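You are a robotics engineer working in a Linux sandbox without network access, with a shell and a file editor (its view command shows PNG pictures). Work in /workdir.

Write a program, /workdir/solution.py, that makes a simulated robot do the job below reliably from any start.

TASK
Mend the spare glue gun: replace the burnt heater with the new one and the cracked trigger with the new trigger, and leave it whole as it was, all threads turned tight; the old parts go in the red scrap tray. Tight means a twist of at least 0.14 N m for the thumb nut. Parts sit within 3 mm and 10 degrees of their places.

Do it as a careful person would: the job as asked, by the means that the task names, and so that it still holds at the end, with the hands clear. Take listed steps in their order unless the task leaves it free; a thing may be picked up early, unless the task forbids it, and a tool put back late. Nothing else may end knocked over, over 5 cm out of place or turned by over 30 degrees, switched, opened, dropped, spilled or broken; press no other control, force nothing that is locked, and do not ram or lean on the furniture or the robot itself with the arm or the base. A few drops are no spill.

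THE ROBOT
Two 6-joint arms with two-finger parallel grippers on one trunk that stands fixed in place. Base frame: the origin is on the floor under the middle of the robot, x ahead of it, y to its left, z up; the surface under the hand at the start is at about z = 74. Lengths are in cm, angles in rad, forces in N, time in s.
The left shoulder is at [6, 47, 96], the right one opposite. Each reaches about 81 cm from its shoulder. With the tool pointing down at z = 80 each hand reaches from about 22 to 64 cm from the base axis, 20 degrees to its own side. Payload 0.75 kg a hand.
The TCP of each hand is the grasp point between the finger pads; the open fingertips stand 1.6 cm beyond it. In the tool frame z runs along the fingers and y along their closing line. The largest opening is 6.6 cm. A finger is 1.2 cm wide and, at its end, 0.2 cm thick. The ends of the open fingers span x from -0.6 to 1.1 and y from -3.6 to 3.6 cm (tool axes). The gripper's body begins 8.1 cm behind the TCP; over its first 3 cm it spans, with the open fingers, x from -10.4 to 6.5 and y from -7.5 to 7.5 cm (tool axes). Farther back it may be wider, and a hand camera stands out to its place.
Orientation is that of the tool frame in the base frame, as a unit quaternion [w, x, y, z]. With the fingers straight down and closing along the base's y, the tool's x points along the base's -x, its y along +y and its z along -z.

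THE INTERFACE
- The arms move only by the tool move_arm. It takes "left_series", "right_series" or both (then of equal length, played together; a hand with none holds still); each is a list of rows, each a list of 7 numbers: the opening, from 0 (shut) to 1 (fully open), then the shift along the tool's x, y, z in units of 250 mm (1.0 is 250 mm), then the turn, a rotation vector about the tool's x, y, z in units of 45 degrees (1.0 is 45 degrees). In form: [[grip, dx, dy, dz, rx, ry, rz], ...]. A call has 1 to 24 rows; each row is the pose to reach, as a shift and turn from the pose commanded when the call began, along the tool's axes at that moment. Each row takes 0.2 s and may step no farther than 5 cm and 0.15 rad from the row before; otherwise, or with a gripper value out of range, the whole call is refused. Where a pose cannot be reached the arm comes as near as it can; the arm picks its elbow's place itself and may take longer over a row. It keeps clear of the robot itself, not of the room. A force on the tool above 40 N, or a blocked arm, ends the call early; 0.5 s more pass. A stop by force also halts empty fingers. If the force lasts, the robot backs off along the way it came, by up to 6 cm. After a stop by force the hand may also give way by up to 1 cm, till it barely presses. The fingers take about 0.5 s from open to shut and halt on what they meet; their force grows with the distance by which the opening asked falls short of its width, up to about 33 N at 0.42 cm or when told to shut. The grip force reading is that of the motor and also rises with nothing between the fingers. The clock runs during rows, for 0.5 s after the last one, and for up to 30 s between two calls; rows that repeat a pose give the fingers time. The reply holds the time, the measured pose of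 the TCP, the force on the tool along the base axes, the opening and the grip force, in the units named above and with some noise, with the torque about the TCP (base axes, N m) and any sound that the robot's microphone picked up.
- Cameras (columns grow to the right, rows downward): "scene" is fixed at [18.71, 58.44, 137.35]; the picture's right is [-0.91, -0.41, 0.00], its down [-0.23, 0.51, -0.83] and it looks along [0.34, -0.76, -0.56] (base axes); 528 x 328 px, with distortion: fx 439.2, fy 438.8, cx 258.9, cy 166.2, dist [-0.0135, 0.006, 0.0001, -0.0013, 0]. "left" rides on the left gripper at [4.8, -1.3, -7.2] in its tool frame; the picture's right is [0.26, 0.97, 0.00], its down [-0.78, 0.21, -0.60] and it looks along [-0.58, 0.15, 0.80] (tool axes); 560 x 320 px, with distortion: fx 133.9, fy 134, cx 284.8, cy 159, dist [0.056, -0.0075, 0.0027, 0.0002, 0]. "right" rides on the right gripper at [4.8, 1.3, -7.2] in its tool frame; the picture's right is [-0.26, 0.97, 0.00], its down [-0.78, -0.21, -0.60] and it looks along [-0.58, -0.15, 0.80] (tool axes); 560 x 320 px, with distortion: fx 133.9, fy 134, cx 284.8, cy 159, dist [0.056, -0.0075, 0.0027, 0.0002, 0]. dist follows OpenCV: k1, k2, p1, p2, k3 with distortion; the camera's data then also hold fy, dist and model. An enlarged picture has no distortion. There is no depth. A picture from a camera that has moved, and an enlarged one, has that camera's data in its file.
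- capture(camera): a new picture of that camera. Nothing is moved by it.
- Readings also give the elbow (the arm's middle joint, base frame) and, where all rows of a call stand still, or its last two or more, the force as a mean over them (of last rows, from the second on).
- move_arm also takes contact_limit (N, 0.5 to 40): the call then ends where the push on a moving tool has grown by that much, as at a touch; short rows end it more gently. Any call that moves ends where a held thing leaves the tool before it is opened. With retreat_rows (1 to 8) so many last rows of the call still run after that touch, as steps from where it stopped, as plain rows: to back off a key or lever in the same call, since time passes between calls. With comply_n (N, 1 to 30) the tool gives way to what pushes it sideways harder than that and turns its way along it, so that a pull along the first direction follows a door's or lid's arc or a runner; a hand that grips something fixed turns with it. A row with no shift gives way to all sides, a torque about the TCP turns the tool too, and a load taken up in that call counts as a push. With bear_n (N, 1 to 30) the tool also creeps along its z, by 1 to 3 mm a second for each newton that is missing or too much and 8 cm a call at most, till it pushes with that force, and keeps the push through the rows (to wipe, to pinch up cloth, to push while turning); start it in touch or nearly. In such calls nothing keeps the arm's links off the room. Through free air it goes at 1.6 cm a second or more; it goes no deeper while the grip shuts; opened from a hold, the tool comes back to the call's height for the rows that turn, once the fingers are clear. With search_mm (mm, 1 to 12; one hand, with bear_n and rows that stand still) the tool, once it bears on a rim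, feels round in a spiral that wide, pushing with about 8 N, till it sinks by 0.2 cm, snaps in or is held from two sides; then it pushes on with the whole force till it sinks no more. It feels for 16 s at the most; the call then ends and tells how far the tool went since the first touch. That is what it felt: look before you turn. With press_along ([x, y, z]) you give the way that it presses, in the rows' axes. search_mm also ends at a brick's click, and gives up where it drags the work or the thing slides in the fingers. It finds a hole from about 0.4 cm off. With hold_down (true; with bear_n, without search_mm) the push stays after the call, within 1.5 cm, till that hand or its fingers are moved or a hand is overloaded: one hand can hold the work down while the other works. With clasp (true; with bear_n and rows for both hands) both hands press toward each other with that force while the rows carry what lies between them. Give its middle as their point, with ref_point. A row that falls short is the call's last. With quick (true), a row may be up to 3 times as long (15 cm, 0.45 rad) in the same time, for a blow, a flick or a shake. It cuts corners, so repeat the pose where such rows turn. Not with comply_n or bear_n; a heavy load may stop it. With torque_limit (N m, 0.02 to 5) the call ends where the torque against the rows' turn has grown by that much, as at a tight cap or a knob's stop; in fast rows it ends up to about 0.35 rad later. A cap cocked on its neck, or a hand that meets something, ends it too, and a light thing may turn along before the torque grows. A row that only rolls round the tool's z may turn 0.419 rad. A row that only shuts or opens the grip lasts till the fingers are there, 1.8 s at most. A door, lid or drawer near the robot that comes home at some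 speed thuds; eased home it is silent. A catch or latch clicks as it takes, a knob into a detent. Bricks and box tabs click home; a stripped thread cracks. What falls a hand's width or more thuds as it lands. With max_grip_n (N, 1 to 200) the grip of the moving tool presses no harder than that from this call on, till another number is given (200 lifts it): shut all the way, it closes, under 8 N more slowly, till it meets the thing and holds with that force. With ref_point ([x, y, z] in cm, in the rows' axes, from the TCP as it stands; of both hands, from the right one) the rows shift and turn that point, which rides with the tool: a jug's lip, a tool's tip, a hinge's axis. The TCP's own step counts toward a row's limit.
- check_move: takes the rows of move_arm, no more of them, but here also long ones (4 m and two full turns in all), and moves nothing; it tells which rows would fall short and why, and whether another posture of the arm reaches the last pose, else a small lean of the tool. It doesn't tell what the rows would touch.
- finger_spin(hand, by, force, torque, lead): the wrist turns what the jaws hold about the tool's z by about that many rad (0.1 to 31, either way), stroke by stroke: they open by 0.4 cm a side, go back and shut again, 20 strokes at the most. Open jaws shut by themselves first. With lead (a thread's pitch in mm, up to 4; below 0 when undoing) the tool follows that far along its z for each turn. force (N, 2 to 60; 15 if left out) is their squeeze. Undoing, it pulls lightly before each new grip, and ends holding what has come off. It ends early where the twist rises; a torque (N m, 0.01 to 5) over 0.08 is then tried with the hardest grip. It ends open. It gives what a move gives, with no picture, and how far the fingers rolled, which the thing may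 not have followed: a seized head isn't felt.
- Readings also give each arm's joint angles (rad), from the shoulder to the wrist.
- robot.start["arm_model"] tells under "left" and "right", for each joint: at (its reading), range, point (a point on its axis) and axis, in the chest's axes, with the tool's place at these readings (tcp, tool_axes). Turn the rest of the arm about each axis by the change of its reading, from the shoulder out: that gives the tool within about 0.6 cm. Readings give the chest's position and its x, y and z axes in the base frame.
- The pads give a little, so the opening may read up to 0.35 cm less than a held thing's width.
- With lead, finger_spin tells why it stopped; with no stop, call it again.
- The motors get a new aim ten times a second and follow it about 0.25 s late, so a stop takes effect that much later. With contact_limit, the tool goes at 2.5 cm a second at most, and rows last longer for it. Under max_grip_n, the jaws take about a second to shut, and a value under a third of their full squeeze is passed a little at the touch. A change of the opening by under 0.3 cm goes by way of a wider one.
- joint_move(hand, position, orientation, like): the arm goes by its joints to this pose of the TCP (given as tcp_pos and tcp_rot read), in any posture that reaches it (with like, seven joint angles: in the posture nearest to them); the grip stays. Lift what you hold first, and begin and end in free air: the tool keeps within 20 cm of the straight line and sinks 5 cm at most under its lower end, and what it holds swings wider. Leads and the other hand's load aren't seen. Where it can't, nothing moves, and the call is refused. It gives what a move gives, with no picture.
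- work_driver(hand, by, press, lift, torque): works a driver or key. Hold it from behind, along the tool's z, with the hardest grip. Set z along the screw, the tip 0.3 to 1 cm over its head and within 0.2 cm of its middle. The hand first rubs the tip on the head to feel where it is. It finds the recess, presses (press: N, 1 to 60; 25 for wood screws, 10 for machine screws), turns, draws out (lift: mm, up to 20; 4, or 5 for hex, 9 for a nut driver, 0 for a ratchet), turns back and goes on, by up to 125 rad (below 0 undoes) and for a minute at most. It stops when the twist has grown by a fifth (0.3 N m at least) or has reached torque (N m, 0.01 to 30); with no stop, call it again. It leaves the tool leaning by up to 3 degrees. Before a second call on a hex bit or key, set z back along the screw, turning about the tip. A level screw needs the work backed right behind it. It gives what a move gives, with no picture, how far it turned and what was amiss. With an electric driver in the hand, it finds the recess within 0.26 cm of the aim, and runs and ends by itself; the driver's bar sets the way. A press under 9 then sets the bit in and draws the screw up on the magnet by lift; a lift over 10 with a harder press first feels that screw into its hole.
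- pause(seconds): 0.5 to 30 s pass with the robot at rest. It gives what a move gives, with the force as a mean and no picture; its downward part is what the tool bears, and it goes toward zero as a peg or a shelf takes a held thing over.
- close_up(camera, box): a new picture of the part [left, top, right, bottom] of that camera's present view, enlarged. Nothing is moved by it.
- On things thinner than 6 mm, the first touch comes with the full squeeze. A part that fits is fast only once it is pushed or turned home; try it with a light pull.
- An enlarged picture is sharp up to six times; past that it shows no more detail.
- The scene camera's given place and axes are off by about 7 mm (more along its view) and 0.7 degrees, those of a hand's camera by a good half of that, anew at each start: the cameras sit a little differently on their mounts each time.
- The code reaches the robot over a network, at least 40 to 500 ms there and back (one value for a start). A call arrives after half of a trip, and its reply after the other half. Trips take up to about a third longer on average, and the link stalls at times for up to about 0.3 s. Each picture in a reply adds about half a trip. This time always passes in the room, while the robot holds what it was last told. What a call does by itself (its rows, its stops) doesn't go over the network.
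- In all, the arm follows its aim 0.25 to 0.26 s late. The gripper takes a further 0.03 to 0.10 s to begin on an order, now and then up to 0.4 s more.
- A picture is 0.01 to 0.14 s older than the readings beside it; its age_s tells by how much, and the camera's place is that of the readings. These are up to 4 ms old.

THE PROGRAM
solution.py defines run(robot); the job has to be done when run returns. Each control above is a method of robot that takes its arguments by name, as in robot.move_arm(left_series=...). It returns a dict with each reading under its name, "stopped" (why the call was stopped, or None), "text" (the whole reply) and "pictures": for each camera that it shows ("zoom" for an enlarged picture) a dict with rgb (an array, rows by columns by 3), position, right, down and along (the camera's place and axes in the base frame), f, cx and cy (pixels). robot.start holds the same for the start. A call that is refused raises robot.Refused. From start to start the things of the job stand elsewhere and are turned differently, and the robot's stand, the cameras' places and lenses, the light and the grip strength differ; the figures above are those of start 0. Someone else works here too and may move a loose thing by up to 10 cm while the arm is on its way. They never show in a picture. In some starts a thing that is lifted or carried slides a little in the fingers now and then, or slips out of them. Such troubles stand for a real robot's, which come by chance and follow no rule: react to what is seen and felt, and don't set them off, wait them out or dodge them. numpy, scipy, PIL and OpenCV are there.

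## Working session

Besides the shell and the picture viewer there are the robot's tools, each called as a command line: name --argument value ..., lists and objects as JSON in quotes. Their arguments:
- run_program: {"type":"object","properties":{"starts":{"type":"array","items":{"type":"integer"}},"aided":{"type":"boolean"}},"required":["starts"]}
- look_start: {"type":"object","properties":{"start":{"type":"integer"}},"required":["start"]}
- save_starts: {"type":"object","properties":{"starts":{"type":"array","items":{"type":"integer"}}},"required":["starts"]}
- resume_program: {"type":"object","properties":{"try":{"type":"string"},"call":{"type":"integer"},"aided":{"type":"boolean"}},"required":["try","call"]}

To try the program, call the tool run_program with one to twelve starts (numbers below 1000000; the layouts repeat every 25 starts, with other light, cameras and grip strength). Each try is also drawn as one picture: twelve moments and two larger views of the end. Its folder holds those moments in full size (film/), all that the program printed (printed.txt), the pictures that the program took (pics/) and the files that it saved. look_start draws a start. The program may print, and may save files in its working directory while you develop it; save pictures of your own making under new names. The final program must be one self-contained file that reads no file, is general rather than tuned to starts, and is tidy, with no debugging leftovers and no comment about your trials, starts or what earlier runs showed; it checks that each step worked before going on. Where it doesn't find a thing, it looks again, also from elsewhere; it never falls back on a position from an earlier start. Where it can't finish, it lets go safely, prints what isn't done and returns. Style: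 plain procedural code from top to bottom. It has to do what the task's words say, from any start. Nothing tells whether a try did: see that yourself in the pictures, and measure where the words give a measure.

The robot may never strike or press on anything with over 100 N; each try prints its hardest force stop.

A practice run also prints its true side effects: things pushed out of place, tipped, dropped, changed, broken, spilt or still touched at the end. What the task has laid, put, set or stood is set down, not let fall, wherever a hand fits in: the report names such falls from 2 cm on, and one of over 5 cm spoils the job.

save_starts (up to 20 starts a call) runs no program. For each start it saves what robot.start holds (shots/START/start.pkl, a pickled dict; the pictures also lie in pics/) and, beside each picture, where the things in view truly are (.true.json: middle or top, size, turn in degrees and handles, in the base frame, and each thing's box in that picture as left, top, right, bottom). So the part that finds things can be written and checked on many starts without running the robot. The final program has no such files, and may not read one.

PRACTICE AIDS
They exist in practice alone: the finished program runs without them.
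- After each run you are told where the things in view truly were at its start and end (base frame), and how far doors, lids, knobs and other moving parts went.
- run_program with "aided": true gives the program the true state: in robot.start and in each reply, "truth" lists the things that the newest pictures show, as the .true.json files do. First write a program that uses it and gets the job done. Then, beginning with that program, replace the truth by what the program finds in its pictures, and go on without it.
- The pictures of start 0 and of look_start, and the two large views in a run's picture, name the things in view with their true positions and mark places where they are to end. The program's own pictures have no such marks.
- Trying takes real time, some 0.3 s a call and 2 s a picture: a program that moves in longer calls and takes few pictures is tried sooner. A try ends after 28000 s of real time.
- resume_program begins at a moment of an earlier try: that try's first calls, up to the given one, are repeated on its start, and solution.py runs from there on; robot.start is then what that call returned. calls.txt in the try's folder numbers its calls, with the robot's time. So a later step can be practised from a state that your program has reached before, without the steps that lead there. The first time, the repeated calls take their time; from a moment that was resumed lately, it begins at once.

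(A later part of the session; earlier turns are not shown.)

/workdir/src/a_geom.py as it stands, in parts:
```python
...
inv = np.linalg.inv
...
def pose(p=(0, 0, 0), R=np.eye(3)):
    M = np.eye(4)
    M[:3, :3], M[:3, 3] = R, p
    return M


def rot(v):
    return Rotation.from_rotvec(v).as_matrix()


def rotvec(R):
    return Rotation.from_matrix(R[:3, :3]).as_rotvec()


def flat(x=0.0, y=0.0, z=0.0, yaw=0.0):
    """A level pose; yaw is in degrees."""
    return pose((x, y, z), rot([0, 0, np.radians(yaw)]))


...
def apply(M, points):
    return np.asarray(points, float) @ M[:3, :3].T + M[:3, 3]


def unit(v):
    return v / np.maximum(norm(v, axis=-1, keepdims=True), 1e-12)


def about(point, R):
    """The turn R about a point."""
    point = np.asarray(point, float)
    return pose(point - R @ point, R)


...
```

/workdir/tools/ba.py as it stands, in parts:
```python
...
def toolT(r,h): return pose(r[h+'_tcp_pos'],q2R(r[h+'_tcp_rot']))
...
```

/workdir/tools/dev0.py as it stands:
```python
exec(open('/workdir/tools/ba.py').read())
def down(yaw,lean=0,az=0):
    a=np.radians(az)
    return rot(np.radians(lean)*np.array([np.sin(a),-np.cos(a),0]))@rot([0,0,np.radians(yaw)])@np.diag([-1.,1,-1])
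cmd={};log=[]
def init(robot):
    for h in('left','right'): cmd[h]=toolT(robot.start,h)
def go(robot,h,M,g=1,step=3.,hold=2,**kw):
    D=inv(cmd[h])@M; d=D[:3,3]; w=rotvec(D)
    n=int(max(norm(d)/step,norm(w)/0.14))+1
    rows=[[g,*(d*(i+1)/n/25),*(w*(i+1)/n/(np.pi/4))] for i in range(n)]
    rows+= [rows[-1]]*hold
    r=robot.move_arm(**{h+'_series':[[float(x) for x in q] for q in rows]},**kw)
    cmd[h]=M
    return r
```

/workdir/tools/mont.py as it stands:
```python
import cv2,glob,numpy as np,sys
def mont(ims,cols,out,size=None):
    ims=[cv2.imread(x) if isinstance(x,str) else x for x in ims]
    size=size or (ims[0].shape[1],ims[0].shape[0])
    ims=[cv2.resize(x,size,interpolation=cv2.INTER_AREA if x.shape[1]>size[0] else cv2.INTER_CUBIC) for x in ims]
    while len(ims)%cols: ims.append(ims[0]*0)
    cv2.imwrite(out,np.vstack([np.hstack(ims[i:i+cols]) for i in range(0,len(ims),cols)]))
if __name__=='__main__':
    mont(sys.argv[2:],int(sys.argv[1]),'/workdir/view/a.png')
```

run_program --starts '[0]'

```text
start 0: the program ran to its end; ended at 48 s after 46 calls; force stops 0; side effects: none; picture: runs/007_start0/film.png
truly, at the start (base frame, cm): new heater middle [50.4, -33.0, 76.2], turned -21.0 degrees; new trigger middle [32.3, -2.1, 76.2], turned 169.0 degrees; glue gun cover middle [43.2, -0.7, 77.3], turned -90.0 degrees; thumb nut middle [49.4, -1.5, 78.7], turned -90.0 degrees; thumb nut middle [38.8, -6.2, 78.7], turned -90.0 degrees; burnt heater middle [48.2, 4.4, 76.5], turned -90.0 degrees; cracked trigger middle [43.2, -1.6, 76.4], turned -90.0 degrees; red scrap tray top [43.3, -18.9, 75.6], turned 75.0 degrees; beige project board middle [40.5, 0.0, 75.0], turned -90.0 degrees; glue gun body middle [43.2, -0.8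, 77.1], turned -90.0 degrees; red scrap tray middle [43.3, -18.9, 76.4], turned -105.0 degrees; glue gun leaflet middle [70.0, 6.9, 87.3], turned -85.0 degrees
truly, at the end (base frame, cm): new heater middle [50.4, -33.0, 76.2], turned -21.0 degrees; new trigger middle [32.3, -2.1, 76.2], turned 169.0 degrees; glue gun cover middle [43.2, -0.7, 77.3], turned -90.0 degrees; thumb nut middle [49.4, -1.5, 78.7], turned -90.0 degrees; thumb nut middle [38.8, -6.2, 78.7], turned -90.0 degrees; burnt heater middle [48.2, 4.4, 76.5], turned -90.0 degrees; cracked trigger middle [43.2, -1.6, 76.4], turned -90.0 degrees; red scrap tray top [43.3, -18.9, 75.6], turned 75.0 degrees; glue gun body middle [43.2, -0.8, 77.1], turned -90.0 degrees; beige project board middle [40.5, 0.0, 75.0], turned -90.0 degrees; red scrap tray middle [43.3, -18.9, 76.4], turned -105.0 degrees; glue gun leaflet middle [70.0, 6.9, 87.3], turned -85.0 degrees
6]
step t 27.9 cmd [0.1 0.  0. ] got [0.38 0.04 0.12] [-0.4  0.1 -0.1] F [0.7, 0.4, 1.4] [ 0.897  0.812  0.97  -0.003  1.367  0.026]
step t 28.7 cmd [0. 0. 0.] got [ 0.27  0.04 -0.01] [-0.4  0.1 -0.1] F [2.2, 2.1, 1.2] [ 0.899  0.812  0.976 -0.003  1.363  0.028]
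step t 29.4 cmd [-0.1  0.   0. ] got [ 0.11  0.02 -0.26] [-0.6  0.2 -0.1] F [1.5, 2.0, 0.0] [ 0.901  0.812  0.983 -0.003  1.36   0.03 ]
step t 30.2 cmd [-0.2  0.   0. ] got [ 0.02 -0.08 -0.63] [-0.6  0.4 -0.1] F [4.2, 3.8, 0.4] [ 0.902  0.812  0.997 -0.002  1.347  0.03 ]
step t 30.9 cmd [-0.1  0.   0. ] got [ 0.01 -0.08 -0.65] [-0.6  0.4 -0.1] F [0.0, 0.7, -0.8] [ 0.902  0.81   0.997 -0.002  1.347  0.03 ]
step t 31.7 cmd [0. 0. 0.] got [ 0.01 -0.08 -0.64] [-0.6  0.4 -0.1] F [1.0, 1.8, -0.4] [ 0.902  0.81   0.997 -0.002  1.347  0.03 ]
pause t 33.2 cmd [0. 0. 0.] got [ 0.01 -0.08 -0.62] [-0.6  0.4 -0.1] F [1.7, 0.9, -0.5] [ 0.902  0.81   0.997 -0.002  1.347  0.03 ]
big t 34.2 cmd [0. 0. 3.] got [-0.15 -0.3   1.3 ] [-1.4  1.   0.1] F [0.5, 0.9, -2.4] [ 0.901  0.796  0.956 -0.002  1.419  0.028]
pause t 35.2 cmd [0. 0. 3.] got [-0.14 -0.3   1.35] [-1.4  1.   0.1] F [1.2, 0.5, -2.0] [ 0.901  0.796  0.956 -0.002  1.421  0.028]
pause t 36.8 cmd [0. 0. 3.] got [-0.13 -0.27  1.45] [-1.3  0.9  0.1] F [1.5, -0.2, -2.5] [ 0.901  0.796  0.955 -0.002  1.421  0.028]
big t 37.7 cmd [0. 0. 0.] got [0.14 0.11 0.42] [ 0.1 -0.3 -0. ] F [1.0, 1.8, 1.1] [ 0.901  0.794  0.99  -0.002  1.353  0.028]
pause t 38.8 cmd [0. 0. 0.] got [0.14 0.1  0.38] [ 0.1 -0.2  0.1] F [0.8, 1.0, 1.5] [ 0.901  0.796  0.991 -0.002  1.353  0.028]
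pause t 40.3 cmd [0. 0. 0.] got [0.14 0.06 0.35] [ 0.1 -0.2  0.1] F [0.8, 1.9, 0.8] [ 0.901  0.796  0.991 -0.002  1.353  0.028]
big t 41.3 cmd [ 0.  0. -3.] got [ 0.29  0.11 -2.33] [ 0.4 -0.3  0.1] F [0.4, 1.3, 0.6] [ 0.899  0.827  1.025 -0.002  1.283  0.026]
pause t 42.4 cmd [ 0.  0. -3.] got [ 0.3   0.1  -2.38] [ 0.4 -0.3  0.1] F [0.1, 0.0, 1.8] [ 0.899  0.827  1.025 -0.002  1.281  0.026]
pause t 43.9 cmd [ 0.  0. -3.] got [ 0.31  0.09 -2.46] [ 0.2 -0.3  0.1] F [1.1, 0.1, 1.5] [ 0.899  0.827  1.026 -0.002  1.281  0.026]
big t 44.9 cmd [0. 0. 0.] got [-0.12 -0.48 -1.69] [-1.4  1.   0.1] F [1.0, 0.4, -1.9] [ 0.899  0.822  1.012 -0.002  1.339  0.026]
pause t 45.9 cmd [0. 0. 0.] got [-0.1  -0.46 -1.62] [-1.4  1.   0.1] F [0.9, 0.7, -1.1] [ 0.899  0.82   1.012 -0.002  1.34   0.026]
pause t 47.5 cmd [0. 0. 0.] got [-0.09 -0.45 -1.51] [-1.3  0.9  0.1] F [1.5, 0.7, -2.2] [0.899 0.82  1.011 0.    1.34  0.026]
```

```bash
cd /workdir; d=$(ls -d runs/* | tail -1); cat $d/printed.txt | head -30
```

```text
go t 5.3 cmd [0. 0. 0.] got [ 0.08 -0.11 -0.01] [-0.3  0.1 -0.6] F [-3.7, -4.4, 0.1] [ 0.901  0.798  0.998 -0.002  1.351  0.038]
pause t 6.9 cmd [0. 0. 0.] got [ 0.18  0.   -0.06] [-0.3  0.1 -0.3] F [-3.1, -4.5, -0.7] [ 0.901  0.805  0.986 -0.002  1.356  0.031]
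pause t 8.4 cmd [0. 0. 0.] got [ 0.18  0.02 -0.06] [-0.3  0.1 -0.3] F [-3.3, -4.4, -0.5] [ 0.901  0.806  0.986 -0.002  1.356  0.031]
step t 9.2 cmd [0.  0.  0.1] got [ 0.17  0.   -0.06] [-0.3  0.1 -0.3] F [-1.4, -3.2, 0.8] [ 0.901  0.806  0.986 -0.002  1.358  0.031]
step t 9.9 cmd [0.  0.  0.2] got [ 0.15 -0.02 -0.06] [-0.4  0.1 -0.3] F [-1.4, -2.0, -0.7] [ 0.901  0.806  0.984 -0.002  1.36   0.031]
step t 10.7 cmd [0.  0.  0.3] got [ 0.14 -0.04 -0.05] [-0.5  0.2 -0.3] F [-0.7, -0.9, -0.6] [ 0.901  0.806  0.984 -0.002  1.36   0.031]
step t 11.4 cmd [0.  0.  0.4] got [ 0.1  -0.08 -0.03] [-0.7  0.3 -0.3] F [-2.3, -2.7, -0.8] [ 0.901  0.806  0.984 -0.002  1.363  0.031]
step t 12.3 cmd [0.  0.  0.5] got [ 0.07 -0.04  0.11] [-0.7  0.3 -0.2] F [-3.1, -4.0, -0.8] [ 0.901  0.806  0.979 -0.002  1.368  0.031]
step t 13.0 cmd [0.  0.  0.4] got [ 0.07 -0.03  0.13] [-0.7  0.3 -0.2] F [-2.9, -3.7, -1.2] [ 0.901  0.806  0.979 -0.002  1.368  0.031]
step t 13.8 cmd [0.  0.  0.3] got [ 0.07 -0.03  0.13] [-0.7  0.3 -0.2] F [1.3, 0.3, 0.2] [ 0.901  0.806  0.979 -0.002  1.368  0.031]
step t 14.5 cmd [0.  0.  0.2] got [0.11 0.02 0.11] [-0.6  0.1 -0.2] F [0.9, 0.8, 0.6] [ 0.901  0.806  0.979 -0.002  1.367  0.031]
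step t 15.3 cmd [0.  0.  0.1] got [0.11 0.03 0.11] [-0.6  0.1 -0.2] F [-0.2, -1.2, 0.3] [ 0.901  0.806  0.979 -0.002  1.365  0.031]
step t 16.0 cmd [0. 0. 0.] got [0.13 0.06 0.1 ] [-0.4  0.1 -0.2] F [-0.1, 0.2, -0.2] [ 0.901  0.806  0.979 -0.002  1.363  0.031]
step t 16.8 cmd [ 0.   0.  -0.1] got [0.15 0.07 0.1 ] [-0.4  0.1 -0.2] F [-1.8, -2.2, 1.7] [ 0.901  0.806  0.979 -0.002  1.361  0.031]
step t 17.5 cmd [ 0.   0.  -0.2] got [0.15 0.07 0.09] [-0.4  0.1 -0.2] F [-0.7, -0.5, 0.8] [ 0.902  0.806  0.979 -0.002  1.361  0.031]
step t 18.3 cmd [ 0.   0.  -0.1] got [0.15 0.07 0.08] [-0.4  0.1 -0.2] F [0.0, -1.2, 0.9] [ 0.902  0.806  0.979 -0.002  1.361  0.031]
step t 19.1 cmd [0. 0. 0.] got [0.15 0.07 0.07] [-0.4  0.1 -0.2] F [-2.1, -1.3, 0.3] [ 0.902  0.806  0.979 -0.003  1.361  0.031]
pause t 20.6 cmd [0. 0. 0.] got [0.14 0.07 0.06] [-0.4  0.1 -0.2] F [-1.5, 0.0, -0.1] [ 0.902  0.806  0.979 -0.003  1.361  0.031]
step t 21.4 cmd [0.1 0.  0. ] got [0.14 0.07 0.05] [-0.4  0.1 -0.2] F [0.0, -0.4, 0.2] [ 0.902  0.808  0.979 -0.003  1.361  0.031]
step t 22.1 cmd [0.2 0.  0. ] got [0.13 0.06 0.05] [-0.4  0.1 -0.1] F [-2.5, -3.9, -0.3] [ 0.902  0.808  0.979 -0.003  1.363  0.031]
step t 22.9 cmd [0.3 0.  0. ] got [0.2  0.04 0.05] [-0.4  0.1 -0.1] F [-3.8, -3.6, 0.6] [ 0.901  0.808  0.979 -0.003  1.363  0.028]
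step t 23.9 cmd [0.4 0.  0. ] got [ 0.25 -0.02  0.02] [-0.4  0.1 -0.1] F [-3.8, -3.9, 0.2] [ 0.899  0.808  0.977 -0.003  1.363  0.028]
step t 24.9 cmd [0.5 0.  0. ] got [ 0.38 -0.03  0.11] [-0.4  0.1 -0.1] F [-4.3, -4.7, -0.5] [ 0.897  0.81   0.974 -0.003  1.365  0.026]
step t 25.6 cmd [0.4 0.  0. ] got [ 0.4  -0.01  0.12] [-0.4  0.1 -0.1] F [-2.0, -3.5, -0.1] [ 0.897  0.81   0.97  -0.003  1.367  0.026]
step t 26.4 cmd [0.3 0.  0. ] got [0.4  0.   0.12] [-0.4  0.1 -0.1] F [-0.1, -1.6, 0.1] [ 0.897  0.81   0.97  -0.003  1.367  0.026]
step t 27.1 cmd [0.2 0.  0. ] got [0.4  0.   0.11] [-0.4  0.1 -0.1] F [-2.8, -3.1, 0.0] [ 0.897  0.81   0.97  -0.003  1.367  0.026]
step t 27.9 cmd [0.1 0.  0. ] got [0.38 0.04 0.12] [-0.4  0.1 -0.1] F [0.7, 0.4, 1.4] [ 0.897  0.812  0.97  -0.003  1.367  0.026]
step t 28.7 cmd [0. 0. 0.] got [ 0.27  0.04 -0.01] [-0.4  0.1 -0.1] F [2.2, 2.1, 1.2] [ 0.899  0.812  0.976 -0.003  1.363  0.028]
step t 29.4 cmd [-0.1  0.   0. ] got [ 0.11  0.02 -0.26] [-0.6  0.2 -0.1] F [1.5, 2.0, 0.0] [ 0.901  0.812  0.983 -0.003  1.36   0.03 ]
step t 30.2 cmd [-0.2  0.   0. ] got [ 0.02 -0.08 -0.63] [-0.6  0.4 -0.1] F [4.2, 3.8, 0.4] [ 0.902  0.812  0.997 -0.002  1.347  0.03 ]
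```

```bash
cd /workdir; cat > /tmp/t.py <<'E'
exec(open('/workdir/tools/ba.py').read())
L=pickle.load(open('/workdir/runs/007_start0/log.pkl','rb'))
st=pickle.load(open('/workdir/shots/0/start.pkl','rb'))
m=st['arm_model']['right']; J=[0,1,3,4,5,6]
at=np.array(m['at'])[J]; ax=unit(np.array(m['axis'])[J]); pt=np.array(m['point'])[J]+st['chest position']
u,_,v=np.linalg.svd(np.array(m['tool_axes']).T); home=pose(np.array(m['tcp'])+st['chest position'],u@v)
def fk(q):
    M=np.eye(4); Jm=[]
    for a,p,d in zip(ax,pt,q-at):
        Jm.append((M[:3,:3]@a,apply(M,p))); M=M@about(p,rot(a*d))
    M=M@home
    return M,np.array([np.r_[np.cross(a,M[:3,3]-p),a] for a,p in Jm]).T
def ik(T,q):
    q=np.array(q,float)
    for i in range(20):
        M,Jm=fk(q); e=np.r_[T[:3,3]-M[:3,3],rotvec(T@inv(M))]; q+=np.linalg.solve(Jm,e)
    return q
np.set_printoptions(precision=1,formatter={'float':lambda x:'%6.1f'%x})
q0=None
for c,r in L:
    qr=np.array(r['right_joint angles'])[J]; q=ik(toolT(r,'right'),qr); u=ik(c,qr)
    if q0 is None: q0=u; print(1000*(q-qr))
    tau=fk(q)[1].T@np.r_[np.array(r['right_contact_force'])/100,r['right_moment']]
    print('%.1f'%r['clock'],'u',1000*(u-q0)[[0,1,2,4]],'q',1000*(q-q0)[[0,1,2,4]],'u-q',1000*(u-q),'tau',tau[[0,1,2,4]])
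E
python3 /tmp/t.py
```

```text
[  -0.8    1.6   -2.4    0.3    1.5   -0.3]
5.3 u [   0.0    0.0    0.0    0.0] q [  -1.8    3.2   -5.7    7.9] u-q [   1.8   -3.2    5.7    1.8   -7.9   -9.3] tau [   0.1    0.6    1.6    1.3]
6.9 u [   0.0   -0.0    0.0   -0.0] q [  -1.9   10.4  -17.4   12.4] u-q [   1.9  -10.4   17.4    1.8  -12.4   -3.8] tau [  -0.2    0.8    1.6    1.0]
8.4 u [   0.0   -0.0    0.0   -0.0] q [  -1.7   11.1  -18.8   13.1] u-q [   1.7  -11.1   18.8    1.8  -13.1   -4.0] tau [  -0.1    0.7    1.5    1.0]
9.2 u [  -0.0   -1.0   -1.5    2.5] q [  -1.8   10.1  -16.9   12.2] u-q [   1.8  -11.1   15.4    1.8   -9.7   -3.9] tau [  -0.5   -0.2    0.5    0.6]
9.9 u [  -0.0   -2.0   -3.0    5.1] q [  -1.1    9.6  -16.1   12.7] u-q [   1.1  -11.7   13.0    3.6   -7.6   -5.0] tau [  -0.1    0.5    0.7    0.4]
10.7 u [  -0.0   -3.0   -4.6    7.6] q [  -1.5   10.2  -17.4   15.3] u-q [   1.5  -13.2   12.8    2.7   -7.6   -4.4] tau [  -0.0    0.3    0.4    0.1]
11.4 u [  -0.0   -4.0   -6.2   10.2] q [  -1.4   11.5  -20.5   21.5] u-q [   1.4  -15.5   14.3    2.7  -11.4   -4.5] tau [   0.1    0.7    1.1    0.6]
12.3 u [  -0.0   -5.0   -7.8   12.7] q [  -0.5   10.7  -23.7   25.6] u-q [   0.5  -15.6   16.0    2.7  -12.8   -3.6] tau [  -0.0    0.8    1.5    0.9]
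13.0 u [  -0.0   -4.0   -6.2   10.2] q [  -0.4   10.8  -24.7   26.4] u-q [   0.4  -14.8   18.5    2.7  -16.2   -3.7] tau [  -0.0    1.0    1.5    0.8]
13.8 u [  -0.0   -3.0   -4.6    7.6] q [  -0.4   10.8  -24.7   26.4] u-q [   0.4  -13.8   20.1    2.7  -18.8   -3.7] tau [  -0.4   -0.1   -0.3   -0.1]
14.5 u [  -0.0   -2.0   -3.0    5.1] q [   0.3   10.7  -23.8   22.1] u-q [  -0.3  -12.7   20.7    4.5  -17.0   -4.7] tau [  -0.1   -0.3   -0.4   -0.1]
15.3 u [  -0.0   -1.0   -1.5    2.5] q [   0.4   11.0  -24.4   22.4] u-q [  -0.4  -12.0   22.9    4.5  -19.8   -4.8] tau [  -0.3    0.0    0.3    0.3]
16.0 u [   0.0   -0.0    0.0   -0.0] q [   0.1   10.3  -22.8   18.7] u-q [  -0.1  -10.3   22.8    3.6  -18.7   -4.4] tau [   0.1    0.2    0.1    0.1]
16.8 u [   0.0    1.0    1.5   -2.5] q [  -0.1   11.2  -24.5   19.5] u-q [   0.1  -10.2   26.0    3.6  -22.1   -4.2] tau [   0.1   -0.6    0.3    0.6]
17.5 u [   0.0    2.1    3.0   -5.0] q [  -0.1   11.3  -24.3   19.3] u-q [   0.1   -9.3   27.3    3.6  -24.3   -4.2] tau [   0.1   -0.3    0.0    0.2]
18.3 u [   0.0    1.0    1.5   -2.5] q [  -0.1   11.4  -24.2   19.0] u-q [   0.1  -10.4   25.7    3.6  -21.6   -4.2] tau [  -0.4   -0.3    0.1    0.3]
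19.1 u [  -0.0   -0.0    0.0   -0.0] q [  -0.1   11.5  -24.0   18.8] u-q [   0.1  -11.5   24.0    3.6  -18.8   -4.2] tau [   0.5    0.1    0.5    0.5]
20.6 u [  -0.0   -0.0    0.0   -0.0] q [   0.1   11.3  -23.3   18.3] u-q [  -0.1  -11.3   23.3    3.6  -18.3   -4.4] tau [   0.6    0.1    0.3    0.2]
21.4 u [  -1.4    2.7   -5.2    2.4] q [   0.1   11.4  -23.2   18.0] u-q [  -1.5   -8.7   18.0    3.6  -15.6   -5.8] tau [  -0.1   -0.1   -0.0    0.0]
22.1 u [  -2.9    5.5  -10.4    4.8] q [   0.1   10.8  -22.0   17.5] u-q [  -3.0   -5.3   11.6    3.6  -12.6   -5.4] tau [  -0.3    0.5    1.2    0.8]
22.9 u [  -4.3    8.3  -15.6    7.3] q [  -1.1   12.1  -24.4   18.6] u-q [  -3.2   -3.8    8.7    3.6  -11.3   -5.6] tau [   0.4    0.2    1.2    1.0]
23.9 u [  -5.7   11.1  -20.9    9.8] q [  -2.5   11.6  -22.5   17.2] u-q [  -3.2   -0.5    1.6    3.7   -7.4   -5.7] tau [   0.3    0.4    1.3    1.0]
24.9 u [  -7.1   14.0  -26.2   12.3] q [  -4.5   14.1  -30.2   22.4] u-q [  -2.7   -0.1    4.0    3.7  -10.1   -5.1] tau [   0.2    0.8    1.7    1.2]
25.6 u [  -5.7   11.1  -20.9    9.8] q [  -4.5   15.3  -32.8   23.8] u-q [  -1.2   -4.1   11.9    3.7  -14.0   -3.6] tau [  -0.3    0.4    1.1    0.8]
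26.4 u [  -4.3    8.3  -15.6    7.3] q [  -4.4   15.6  -33.4   24.1] u-q [   0.1   -7.3   17.8    3.7  -16.8   -2.3] tau [  -0.5    0.1    0.4    0.3]
27.1 u [  -2.9    5.5  -10.4    4.8] q [  -4.4   15.7  -33.3   23.8] u-q [   1.5  -10.2   22.9    3.7  -19.0   -0.9] tau [   0.1    0.5    1.1    0.9]
27.9 u [  -1.4    2.7   -5.2    2.4] q [  -3.7   16.5  -35.1   24.8] u-q [   2.2  -13.7   29.9    3.7  -22.4   -0.2] tau [  -0.1   -0.8   -0.5   -0.1]
28.7 u [  -0.0   -0.0    0.0   -0.0] q [  -2.1   14.6  -27.1   18.8] u-q [   2.1  -14.6   27.1    3.7  -18.8   -0.4] tau [  -0.2   -0.9   -1.0   -0.5]
29.4 u [   1.4   -2.7    5.1   -2.4] q [  -0.1   16.0  -21.1   15.9] u-q [   1.5  -18.7   26.2    3.6  -18.3   -1.0] tau [   0.0   -0.2   -0.6   -0.5]
30.2 u [   2.9   -5.4   10.2   -4.8] q [  -0.9   14.6   -5.9    2.9] u-q [   3.7  -20.1   16.1    0.9   -7.7    1.8] tau [  -0.5   -0.7   -1.5   -1.0]
30.9 u [   1.4   -2.7    5.1   -2.4] q [  -0.7   14.6   -5.1    2.2] u-q [   2.2  -17.3   10.2    0.9   -4.5    0.3] tau [   0.2    0.3    0.0   -0.2]
31.7 u [   0.0   -0.0    0.0   -0.0] q [  -0.7   14.5   -5.2    2.4] u-q [   0.7  -14.5    5.2    0.9   -2.4   -1.2] tau [   0.2    0.0   -0.4   -0.4]
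33.2 u [   0.0   -0.0    0.0   -0.0] q [  -0.7   14.2   -5.5    2.9] u-q [   0.7  -14.2    5.5    0.9   -2.9   -1.2] tau [  -0.4    0.0   -0.4   -0.4]
34.2 u [  -0.0  -26.0  -53.4   79.4] q [  -0.9   -0.3  -43.3   73.2] u-q [   0.9  -25.7  -10.1    0.9    6.2    1.7] tau [   0.1    1.1    0.3   -0.3]
35.2 u [  -0.0  -26.0  -53.4   79.4] q [  -1.1   -0.5  -44.8   74.8] u-q [   1.1  -25.5   -8.7    0.9    4.7    1.9] tau [  -0.3    0.9    0.2   -0.3]
36.8 u [  -0.0  -26.0  -53.4   79.4] q [  -0.6   -1.6  -46.1   75.4] u-q [   0.6  -24.4   -7.4    1.8    4.0    1.2] tau [  -0.7    1.2    0.5   -0.2]
37.7 u [   0.0   -0.0    0.0   -0.0] q [   0.2   -1.2  -12.0    7.9] u-q [  -0.2    1.2   12.0    2.8   -7.9   -1.7] tau [   0.2   -0.7   -0.8   -0.3]
38.8 u [   0.0    0.0    0.0   -0.0] q [  -0.2    0.4  -13.7    9.7] u-q [   0.2   -0.4   13.7    1.8   -9.7    0.8] tau [  -0.0   -0.9   -0.7   -0.2]
40.3 u [   0.0    0.0    0.0   -0.0] q [  -0.7   -0.7  -10.6    7.7] u-q [   0.7    0.7   10.6    1.8   -7.7    1.2] tau [   0.3   -0.5   -0.7   -0.3]
41.3 u [   0.0   34.8   37.7  -72.5] q [  -2.9   30.0   23.5  -62.5] u-q [   2.9    4.7   14.3   -0.0  -10.0    3.8] tau [   0.3   -0.5   -0.5   -0.2]
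42.4 u [   0.0   34.8   37.7  -72.5] q [  -3.2   30.6   24.2  -63.7] u-q [   3.2    4.2   13.6   -0.0   -8.8    4.1] tau [  -0.0   -0.9   -0.4    0.1]
43.9 u [   0.0   34.8   37.7  -72.5] q [  -3.1   33.8   20.8  -60.9] u-q [   3.1    1.0   16.9    0.9  -11.6    3.8] tau [  -0.4   -0.9   -0.6   -0.1]
44.9 u [   0.0   -0.0    0.0   -0.0] q [  -3.4   24.7   11.8   -7.0] u-q [   3.4  -24.7  -11.8    1.0    7.0    4.1] tau [  -0.3    0.8    0.2   -0.3]
45.9 u [   0.0   -0.0    0.0   -0.0] q [  -3.4   25.1    8.7   -4.2] u-q [   3.4  -25.1   -8.7    1.0    4.2    4.2] tau [  -0.2    0.3   -0.1   -0.4]
47.5 u [  -0.0   -0.0    0.0   -0.0] q [  -3.2   22.8    9.0   -4.2] u-q [   3.2  -22.8   -9.0    1.9    4.2    3.6] tau [  -0.4    1.0    0.1   -0.4]
```

```bash
cd /workdir; cat >> tools/dev0.py <<'E'
JI=[0,1,3,4,5,6]; ARM={}
def arm_init(st):
  for h in('left','right'):
    m=st['arm_model'][h]
    u,_,v=np.linalg.svd(np.array(m['tool_axes']).T)
    ARM[h]=(np.array(m['at'])[JI],unit(np.array(m['axis'])[JI]),np.array(m['point'])[JI]+st['chest position'],pose(np.array(m['tcp'])+st['chest position'],u@v))
def fk(h,q):
    at,ax,pt,home=ARM[h]
    M=np.eye(4); Jm=[]
    for a,p,d in zip(ax,pt,q-at):
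        Jm.append((M[:3,:3]@a,apply(M,p))); M=M@about(p,rot(a*d))
    M=M@home
    return M,np.array([np.r_[np.cross(a,M[:3,3]-p),a] for a,p in Jm]).T
def ik(h,T,q):
    q=np.array(q,float)
    for i in range(20):
        M,Jm=fk(h,q); e=np.r_[T[:3,3]-M[:3,3],rotvec(T@inv(M))]; q+=np.linalg.solve(Jm,e)
    return q
def R2q(R):
    q=Rotation.from_matrix(R[:3,:3]).as_quat(); return [float(q[3]),float(q[0]),float(q[1]),float(q[2])]
E
cat > solution.py <<'E'
exec(open('/workdir/tools/dev0.py').read())
def run(robot):
    init(robot); arm_init(robot.start)
    go(robot,'left',pose([25,25,100],down(0)))
    h='right'; M0=pose([40,-4,86],down(50))
    r=robot.joint_move(hand=h,position=[40,-4,86],orientation=R2q(M0)); cmd[h]=M0
    print(r['text'])
    u0=ik(h,M0,np.array(r[h+'_joint angles'])[JI])
    log.append((-1,u0,r))
    for i in range(3): log.append((-1,u0,robot.pause(seconds=.5)))
    for j,st in ((1,4),(2,4),(4,3),(0,1.5),(3,3),(5,3)):
        for s in list(range(1,9))+list(range(7,-9,-1))+list(range(-7,1)):
            u=u0+np.eye(6)[j]*s*st*1e-3
            log.append((j,u,go(robot,h,fk(h,u)[0],hold=2)))
    pickle.dump(log,open('log.pkl','wb'))
E
cat > /tmp/t.py <<'E'
exec(open('/workdir/tools/dev0.py').read())
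L=pickle.load(open(sorted(glob.glob('/workdir/runs/*/log.pkl'))[-1],'rb'))
arm_init(pickle.load(open('/workdir/shots/0/start.pkl','rb')))
u0=L[0][1]; h='right'
np.set_printoptions(formatter={'float':lambda x:'%4.0f'%x},linewidth=250)
for jj in (-1,1,2,4,0,3,5):
    A=[]
    for j,u,r in L:
        if j!=jj: continue
        qr=np.array(r['right_joint angles'])[JI]
        tau=fk(h,qr)[1].T@np.r_[np.array(r.get('right_mean force',r['right_contact_force']))/100,r['right_moment']]
        A.append(np.r_[1000*(u-u0)[j],1000*(qr-u0),10*tau[j],100*(r['right_tcp_pos'][2]-86)])
    A=np.array(A).T
    print('joint',jj); print(' u ',A[0])
    for k in range(6):
        if k==jj or np.ptp(A[1+k])>3.5 or jj<0: print(' q%d'%k,A[1+k])
    print('tau',A[7]); 
    if jj in(1,2): print(' z ',A[8])
E
```

```text
(no output)
```

run_program --starts '[0]'

```text
start 0: the program ran to its end; ended at 229 s after 197 calls; force stops 0; side effects: none; picture: runs/008_start0/film.png
truly, at the start (base frame, cm): new heater middle [50.4, -33.0, 76.2], turned -21.0 degrees; new trigger middle [32.3, -2.1, 76.2], turned 169.0 degrees; glue gun cover middle [43.2, -0.7, 77.3], turned -90.0 degrees; thumb nut middle [49.4, -1.5, 78.7], turned -90.0 degrees; thumb nut middle [38.8, -6.2, 78.7], turned -90.0 degrees; burnt heater middle [48.2, 4.4, 76.5], turned -90.0 degrees; cracked trigger middle [43.2, -1.6, 76.4], turned -90.0 degrees; red scrap tray top [43.3, -18.9, 75.6], turned 75.0 degrees; beige project board middle [40.5, 0.0, 75.0], turned -90.0 degrees; glue gun body middle [43.2, -0.8, 77.1], turned -90.0 degrees; red scrap tray middle [43.3, -18.9, 76.4], turned -105.0 degrees; glue gun leaflet middle [70.0, 6.9, 87.3], turned -85.0 degrees
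truly, at the end (base frame, cm): new heater middle [50.4, -33.0, 76.2], turned -21.0 degrees; new trigger middle [32.3, -2.1, 76.2], turned 169.0 degrees; glue gun cover middle [43.2, -0.7, 77.3], turned -90.0 degrees; thumb nut middle [49.4, -1.5, 78.7], turned -90.0 degrees; thumb nut middle [38.8, -6.2, 78.7], turned -90.0 degrees; burnt heater middle [48.2, 4.4, 76.5], turned -90.0 degrees; cracked trigger middle [43.2, -1.6, 76.4], turned -90.0 degrees; red scrap tray top [43.3, -18.9, 75.6], turned 75.0 degrees; glue gun body middle [43.2, -0.8, 77.1], turned -90.0 degrees; beige project board middle [40.5, 0.0, 75.0], turned -90.0 degrees; red scrap tray middle [43.3, -18.9, 76.4], turned -105.0 degrees; glue gun leaflet middle [70.0, 6.9, 87.3], turned -85.0 degrees
clock: 4.1
left_tcp_pos: [24.85, 24.68, 99.9]
left_tcp_rot: [0.002, 0.0, 1.0, -0.001]
left_contact_force: [2.9, -2.4, 0.6]
left_moment: [0.07, 0.02, -0.01]
left_opening: 6.62
left_gripper_force: 0.1
left_joint angles: [0.871, -0.199, 0.0, 1.995, 0.0, 1.344, 0.871]
left_elbow: [5.93, 47.16, 126.59]
right_tcp_pos: [39.76, -4.57, 85.2]
right_tcp_rot: [-0.01, -0.419, 0.908, -0.006]
right_contact_force: [-3.4, -5.3, 0.0]
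right_moment: [-0.06, 0.07, -0.02]
right_opening: 6.62
right_gripper_force: 0.0
right_joint angles: [0.899, 0.798, 0.0, 1.028, 0.0, 1.34, 0.035]
right_elbow: [21.73, -27.01, 112.61]
chest position: [-0.0, -0.01, 96.0]
chest axes: [[1.0, 0.0, 0.0], [0.0, 1.0, 0.0], [0.0, 0.0, 1.0]]
```

```bash
cd /workdir; python3 /tmp/t.py
```

```text
joint -1
 u  [   0    0    0    0]
 q0 [  -3   -3   -1   -1]
 q1 [   2   10   10   10]
 q2 [  27   11   11   10]
 q3 [  -0   -0   -0   -0]
 q4 [  -5    1    1    1]
 q5 [   7    3    3    3]
tau [   0    0    0   -0]
joint 1
 u  [   4    8   12   16   20   24   28   32   28   24   20   16   12    8    4    0   -4   -8  -12  -16  -20  -24  -28  -32  -28  -24  -20  -16  -12   -8   -4    0]
 q1 [  12   12   16   17   33   33   33   37   38   40   42   42   40   40   40   40   33   33   26   19   17   17   10    9    9    9    9    7    7    7    7    7]
 q2 [  10   15   15   15    6    6    8   11   11   -1    6    3    3    3    3    3    3    3    4    6    6    6    8    3    3    8    8    8   11   11   11   11]
 q3 [  -0   -0   -2   -2   -2   -2   -2   -2   -2   -2   -2   -2   -0   -2   -2   -2   -0   -0   -0   -0   -0    2    2    2    2   -0    2    2   -2   -2   -2   -2]
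 q4 [   1   -8   -8   -8    4    4   -5   -6   -1    9   -3    4    1    1    2    6    6    6    1   -1    4    4   -5    6    2   -3   -1   -3   -5   -1   -1   -3]
 q5 [   3    3    5    3    5    5    5    7    5    5    5    5    5    5    5    5    2    2   -0   -0   -0   -0   -0   -0   -0   -0   -4   -4   -4   -4   -4   -4]
tau [   1   -6   -1   -6    4   -1   -7   -1    4    5   -5    6    3    2    2    6    0    2    3    1    8    5   -0    9   -3   -2    4   -5   -5    3   -3   -1]
 z  [ -89 -105 -126 -138 -191 -192 -207 -234 -233 -218 -238 -227 -224 -223 -220 -218 -184 -181 -158 -121 -115 -111  -73  -53  -53  -63  -62  -61  -69  -71  -71  -72]
joint 2
 u  [   4    8   12   16   20   24   28   32   28   24   20   16   12    8    4    0   -4   -8  -12  -16  -20  -24  -28  -32  -28  -24  -20  -16  -12   -8   -4    0]
 q1 [   9    9    9    9    9   10   10   10   10   10   10   10   12   12   12   12   12   12   14   16   16   16   16   16   16   16   16   16   16   16   16   16]
 q2 [  11   15   18   30   34   36   36   41   43   36   36   34   30   20   15   15   10    8   -4   -8  -13  -24  -22  -22  -22  -17  -11  -10   -8   -3   -1   10]
 q3 [  -0   -0   -2   -0   -0   -0   -2   -2   -2   -2   -2   -2   -0   -0   -3   -3   -2   -2   -2   -2   -0   -0   -0   -0   -0   -0   -0   -0    2    2    3    3]
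 q4 [  -3   -5   -5  -10  -10   -6   -1   -5   -5    4   -5   -3   -1    1   -3   -3   -3   -3    4   -3    1    9   -1    1    1   -5   -5   -5   -3   -5   -3   -8]
 q5 [  -4   -4   -2   -2   -2   -2   -2   -0   -0   -0   -0   -0   -0   -0   -0   -0   -0   -0   -2   -2   -2   -2   -4   -4   -4   -4   -4   -4   -4   -5   -4   -4]
tau [   0   -7    3   -4   -7    1    2   -8   -5   16   -3   13   12   14    2   13    8   14   18   -2   14   17   -9   12   -7  -11    1   -7   -0   -9   -0   -6]
 z  [ -74  -86  -96 -137 -150 -148 -149 -170 -172 -157 -159 -157 -147 -116 -103 -104  -89  -88  -58  -54  -39  -16  -19  -19  -19  -38  -53  -54  -63  -74  -83 -114]
joint 4
 u  [   3    6    9   12   15   18   21   24   21   18   15   12    9    6    3    0   -3   -6   -9  -12  -15  -18  -21  -24  -21  -18  -15  -12   -9   -6   -3    0]
 q2 [  10   -3   -4   -1    6   10   10   11   13   13   11   13   13   13    8    8    6    8    8    6    6    6    6    6    4    4   10   10   10   10   10   10]
 q4 [  -8   16   16   15   13   13   15   15   15   16   18    6    6    6    9    9   -5   -5   -5   -5  -10  -10  -15  -15  -15  -15  -19  -13  -13  -10  -10   -5]
 q5 [  -4   -4   -4   -4   -4   -4   -4   -4   -4   -4   -2   -4   -2   -2   -2   -2   -4   -2   -2   -2   -4   -4   -4   -5   -5   -5   -5   -0    2    2    2    2]
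tau [  -7   10    2   -4   -3   -5   -2   -7   -4   -1    8   -4    3    5    8    4   -4   -0    1    8    6    6   -3    4    4   -2   -7    0   -4    1   -1    4]
joint 0
 u  [   1    3    4    6    7    9   10   12   10    9    7    6    4    3    1    0   -1   -3   -4   -6   -7   -9  -10  -12  -10   -9   -7   -6   -4   -3   -1    0]
 q0 [  -1    0    0    4    6    7    7    9    9    9    9    9    6    4    4    4    2    0    0   -1   -3   -5   -7  -12  -12  -12  -10  -10   -7   -7   -5   -3]
 q2 [  10   10    8    6    6    6    4    4    4    4    3    3    3    1    1    1    1    3    3    6    3    3    3    8    8    6    6    4    4    6    6    6]
 q3 [   2    2    2    2    2    2    2    2    2    2    2    2    2    2   -2   -2   -2   -2   -2   -2   -2   -2   -2   -0   -0   -0   -0   -0   -0   -0   -0    2]
 q4 [  -3   -3   -3    2    2    2    2    2    4    4    6    6    6    6    6    6    4    2    2    1    8    8    8   -5    1    2    4    4   -1   -1   -3   -3]
 q5 [   2    2    2   -0   -0   -0   -0   -0   -0   -0   -0   -0   -2   -4    2    2    2    2    2   -0   -0   -0   -0   -0   -0   -0   -0    2   -0   -0   -0   -0]
tau [   1    0   -1    1    1   -2   -2    2   -1    0    1   -0   -0    2   -1   -1   -0   -1    2   -0   -1   -1    0    0   -1   -0    1   -1    0   -1    1    1]
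joint 3
 u  [   3    6    9   12   15   18   21   24   21   18   15   12    9    6    3    0   -3   -6   -9  -12  -15  -18  -21  -24  -21  -18  -15  -12   -9   -6   -3    0]
 q2 [   6    6    6    6    6    6    6    6    6   10   10   10   10    6    6    6   11   11   11   11   10   10   10   10    8   10   11   11   11   11   11    8]
 q3 [   2    2    7    7   12   17   17   23   23   21   19   19   17    5    5    5   -2   -2   -2  -12  -12  -12  -12  -23  -23  -21  -16  -16  -10   -9   -9   -3]
 q4 [  -3   -3   -3   -3   -3   -1   -1   -1   -1   -3   -3   -1    1    6    6    6   -6   -5   -5   -5   -5   -3   -3    1    1   -6   -6   -5   -5   -3   -3    4]
 q5 [  -0   -0   -0   -0   -0   -0   -0   -0   -0   -0   -0   -0   -0    2    2    2   -2   -2   -2    2    2    2    2    3    3    3    3    3    3    3    3    3]
tau [  -1   -1    0   -0   -1   -0    0   -0   -1    0    0   -0    0    0   -0    0    1    0    0    1    0    1    1    0    0   -0   -0   -1   -0   -0   -1   -0]
joint 5
 u  [   3    6    9   12   15   18   21   24   21   18   15   12    9    6    3    0   -3   -6   -9  -12  -15  -18  -21  -24  -21  -18  -15  -12   -9   -6   -3    0]
 q2 [   6    3    3    3    4    4    4    4    4    4    4    4    4   10   13   13   11   10   10   10   10   10   10   10   10   10   10    6    6    6    6    6]
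 q3 [  -3   -3    2    2   -2   -2   -2   -2   -2   -2   -2   -2   -2   -2   -0   -0   -0   -0   -0   -0   -0   -0   -3   -3   -3   -3   -2   -2   -2   -2   -2   -2]
 q4 [   4    4    4    4   -3   -3   -3   -1   -1    1    2    2    4   -6   -8   -8    2    2    2   -1   -1   -1   -1   -1   -1   -1   -5    2   -3   -3    1    2]
 q5 [   3    3    3    3   10   16   16   23   23   23   16   16   16    7    7    5   -2   -2   -2  -12  -12  -12  -16  -16  -16  -16  -18  -11  -11  -11   -4   -4]
tau [  -0   -0   -0   -0   -0   -0    0   -0    0   -0    0   -0    0    0    0    0    0    0    0    0   -0   -0   -0    0    0    0   -0    0   -0    0    0    0]
```

```bash
cd /workdir; cat > /tmp/t.py <<'E'
exec(open('/workdir/tools/dev0.py').read())
L=pickle.load(open(sorted(glob.glob('/workdir/runs/*/log.pkl'))[-1],'rb'))
arm_init(pickle.load(open('/workdir/shots/0/start.pkl','rb')))
u0=L[0][1]; h='right'
np.set_printoptions(formatter={'float':lambda x:'%4.0f'%x},linewidth=250)
F=flat(yaw=51.7)[:3,:3]; M0=fk(h,u0)[0]
for jj in (2,4,0,5):
    A=[]
    for j,u,r in L:
        if j!=jj: continue
        M=toolT(r,h); C=fk(h,u)[0]
        A.append(np.r_[100*(C-M0)[:3,3]@F,100*(M-M0)[:3,3]@F,1000*rotvec(M@inv(M0))@F])
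    A=np.array(A).T
    print('joint',jj)
    for k in range(3):
        if np.ptp(A[k])>10: print(' cmd','rtz'[k],A[k])
        print(' got','rtz'[k],A[3+k])
    print(' pitch',A[7])
E
python3 /tmp/t.py
```

```text
joint 2
 cmd r [ -11  -21  -32  -43  -54  -65  -76  -87  -76  -65  -54  -43  -32  -21  -11    0   11   21   32   42   53   63   74   84   74   63   53   42   32   21   11    0]
 got r [ -31  -39  -49  -74  -82  -90 -104 -115 -116 -115  -95  -98  -93  -62  -44  -45  -31  -29   -9   14   20   29   48   44   44   38   21   21   11    1   -9  -20]
 got t [  -3   -2   -7   -3   -4   -0   -6   -1   -1   -1    3    3    6    3   -1   -1    4    3    2    2    4    2   -1   -1   -1    1   -2   -2    1   -0    5    2]
 cmd z [ -12  -23  -35  -46  -58  -69  -81  -92  -81  -69  -58  -46  -35  -23  -12    0   12   23   35   47   59   71   83   95   83   71   59   47   35   23   12    0]
 got z [ -74  -86  -96 -137 -150 -148 -149 -170 -172 -157 -159 -157 -147 -116 -103 -104  -89  -88  -58  -54  -39  -16  -19  -19  -19  -38  -53  -54  -63  -74  -83 -114]
 pitch [  15   20   21   32   34   38   44   46   46   50   40   43   40   30   24   24   16   16   12    3    1    2   -9   -7   -7   -6    0    0    6    8   14   17]
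joint 4
 cmd r [  -6  -12  -18  -24  -30  -36  -42  -48  -42  -36  -30  -24  -18  -12   -6    0    6   12   18   24   30   36   42   48   42   36   30   24   18   12    6    0]
 got r [ -23  -40  -40  -43  -57  -69  -75  -79  -80  -81  -85  -63  -63  -64  -58  -54  -25  -25  -25  -24  -14  -12   -2   -2   -0   -1   -5  -18  -18  -23  -24  -31]
 got t [   1   -3   -3   -2   -2    0    0   -1   -1   -0    0    2    2    3   -1    1    3    3    3    3    4    4    5    2    2    2   -0    1    1    2    3    1]
 got z [-116  -80  -81  -89 -106 -122 -122 -126 -126 -126 -124 -126 -126 -125 -112 -111 -112 -112 -112 -112 -111 -110 -114 -114 -113 -113 -123 -122 -123 -124 -124 -122]
 pitch [  17   30   30   31   36   40   43   45   45   45   47   34   34   34   34   33   20   20   20   20   13   14    6    6    6    6    8   14   14   17   17   23]
joint 0
 got r [ -34  -32  -32  -38  -39  -38  -37  -36  -36  -37  -39  -37  -34  -36  -36  -35  -32  -28  -29  -33  -41  -40  -39  -31  -40  -42  -42  -39  -28  -29  -31  -30]
 cmd t [   8   16   25   33   41   49   58   66   58   49   41   33   25   16    8    0   -8  -16  -25  -33  -41  -49  -58  -66  -58  -49  -41  -33  -25  -16   -8    0]
 got t [   1   10   10   22   32   44   45   51   51   51   51   50   40   30   24   20   15    0   -0  -10  -22  -30  -39  -61  -61  -60  -58  -50  -34  -33  -26  -19]
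 got z [-120 -121 -120 -113 -111 -111 -111 -110 -110 -109 -108 -107 -108 -107 -107 -107 -108 -111 -112 -118 -109 -108 -109 -125 -122 -121 -117 -119 -120 -121 -123 -122]
 pitch [  23   23   23   26   26   26   26   26   26   26   28   28   28   26   25   25   25   23   25   25   30   30   30   23   27   28   28   28   22   22   22   22]
joint 5
 got r [ -43  -35  -35  -34  -25  -25  -27  -28  -28  -33  -39  -39  -40  -27  -35  -36  -50  -49  -48  -45  -44  -44  -44  -43  -43  -42  -32  -34  -28  -30  -37  -36]
 got t [  -1   -1    8    8    2    2    2    1    1    1    1    1    2    3    4    4    4    3    3    2    1    1   -4   -3   -3   -4   -3   -2    0    1    0   -0]
 got z [-120 -112 -111 -111 -117 -118 -118 -118 -119 -119 -118 -118 -119 -129 -140 -140 -131 -129 -128 -131 -131 -131 -130 -129 -128 -125 -130 -113 -115 -116 -117 -116]
 pitch [  29   27   27   27   21   21   21   22   23   26   28   28   28   21   23   23   31   31   30   29   29   29   29   26   26   26   23   25   21   21   27   27]
```

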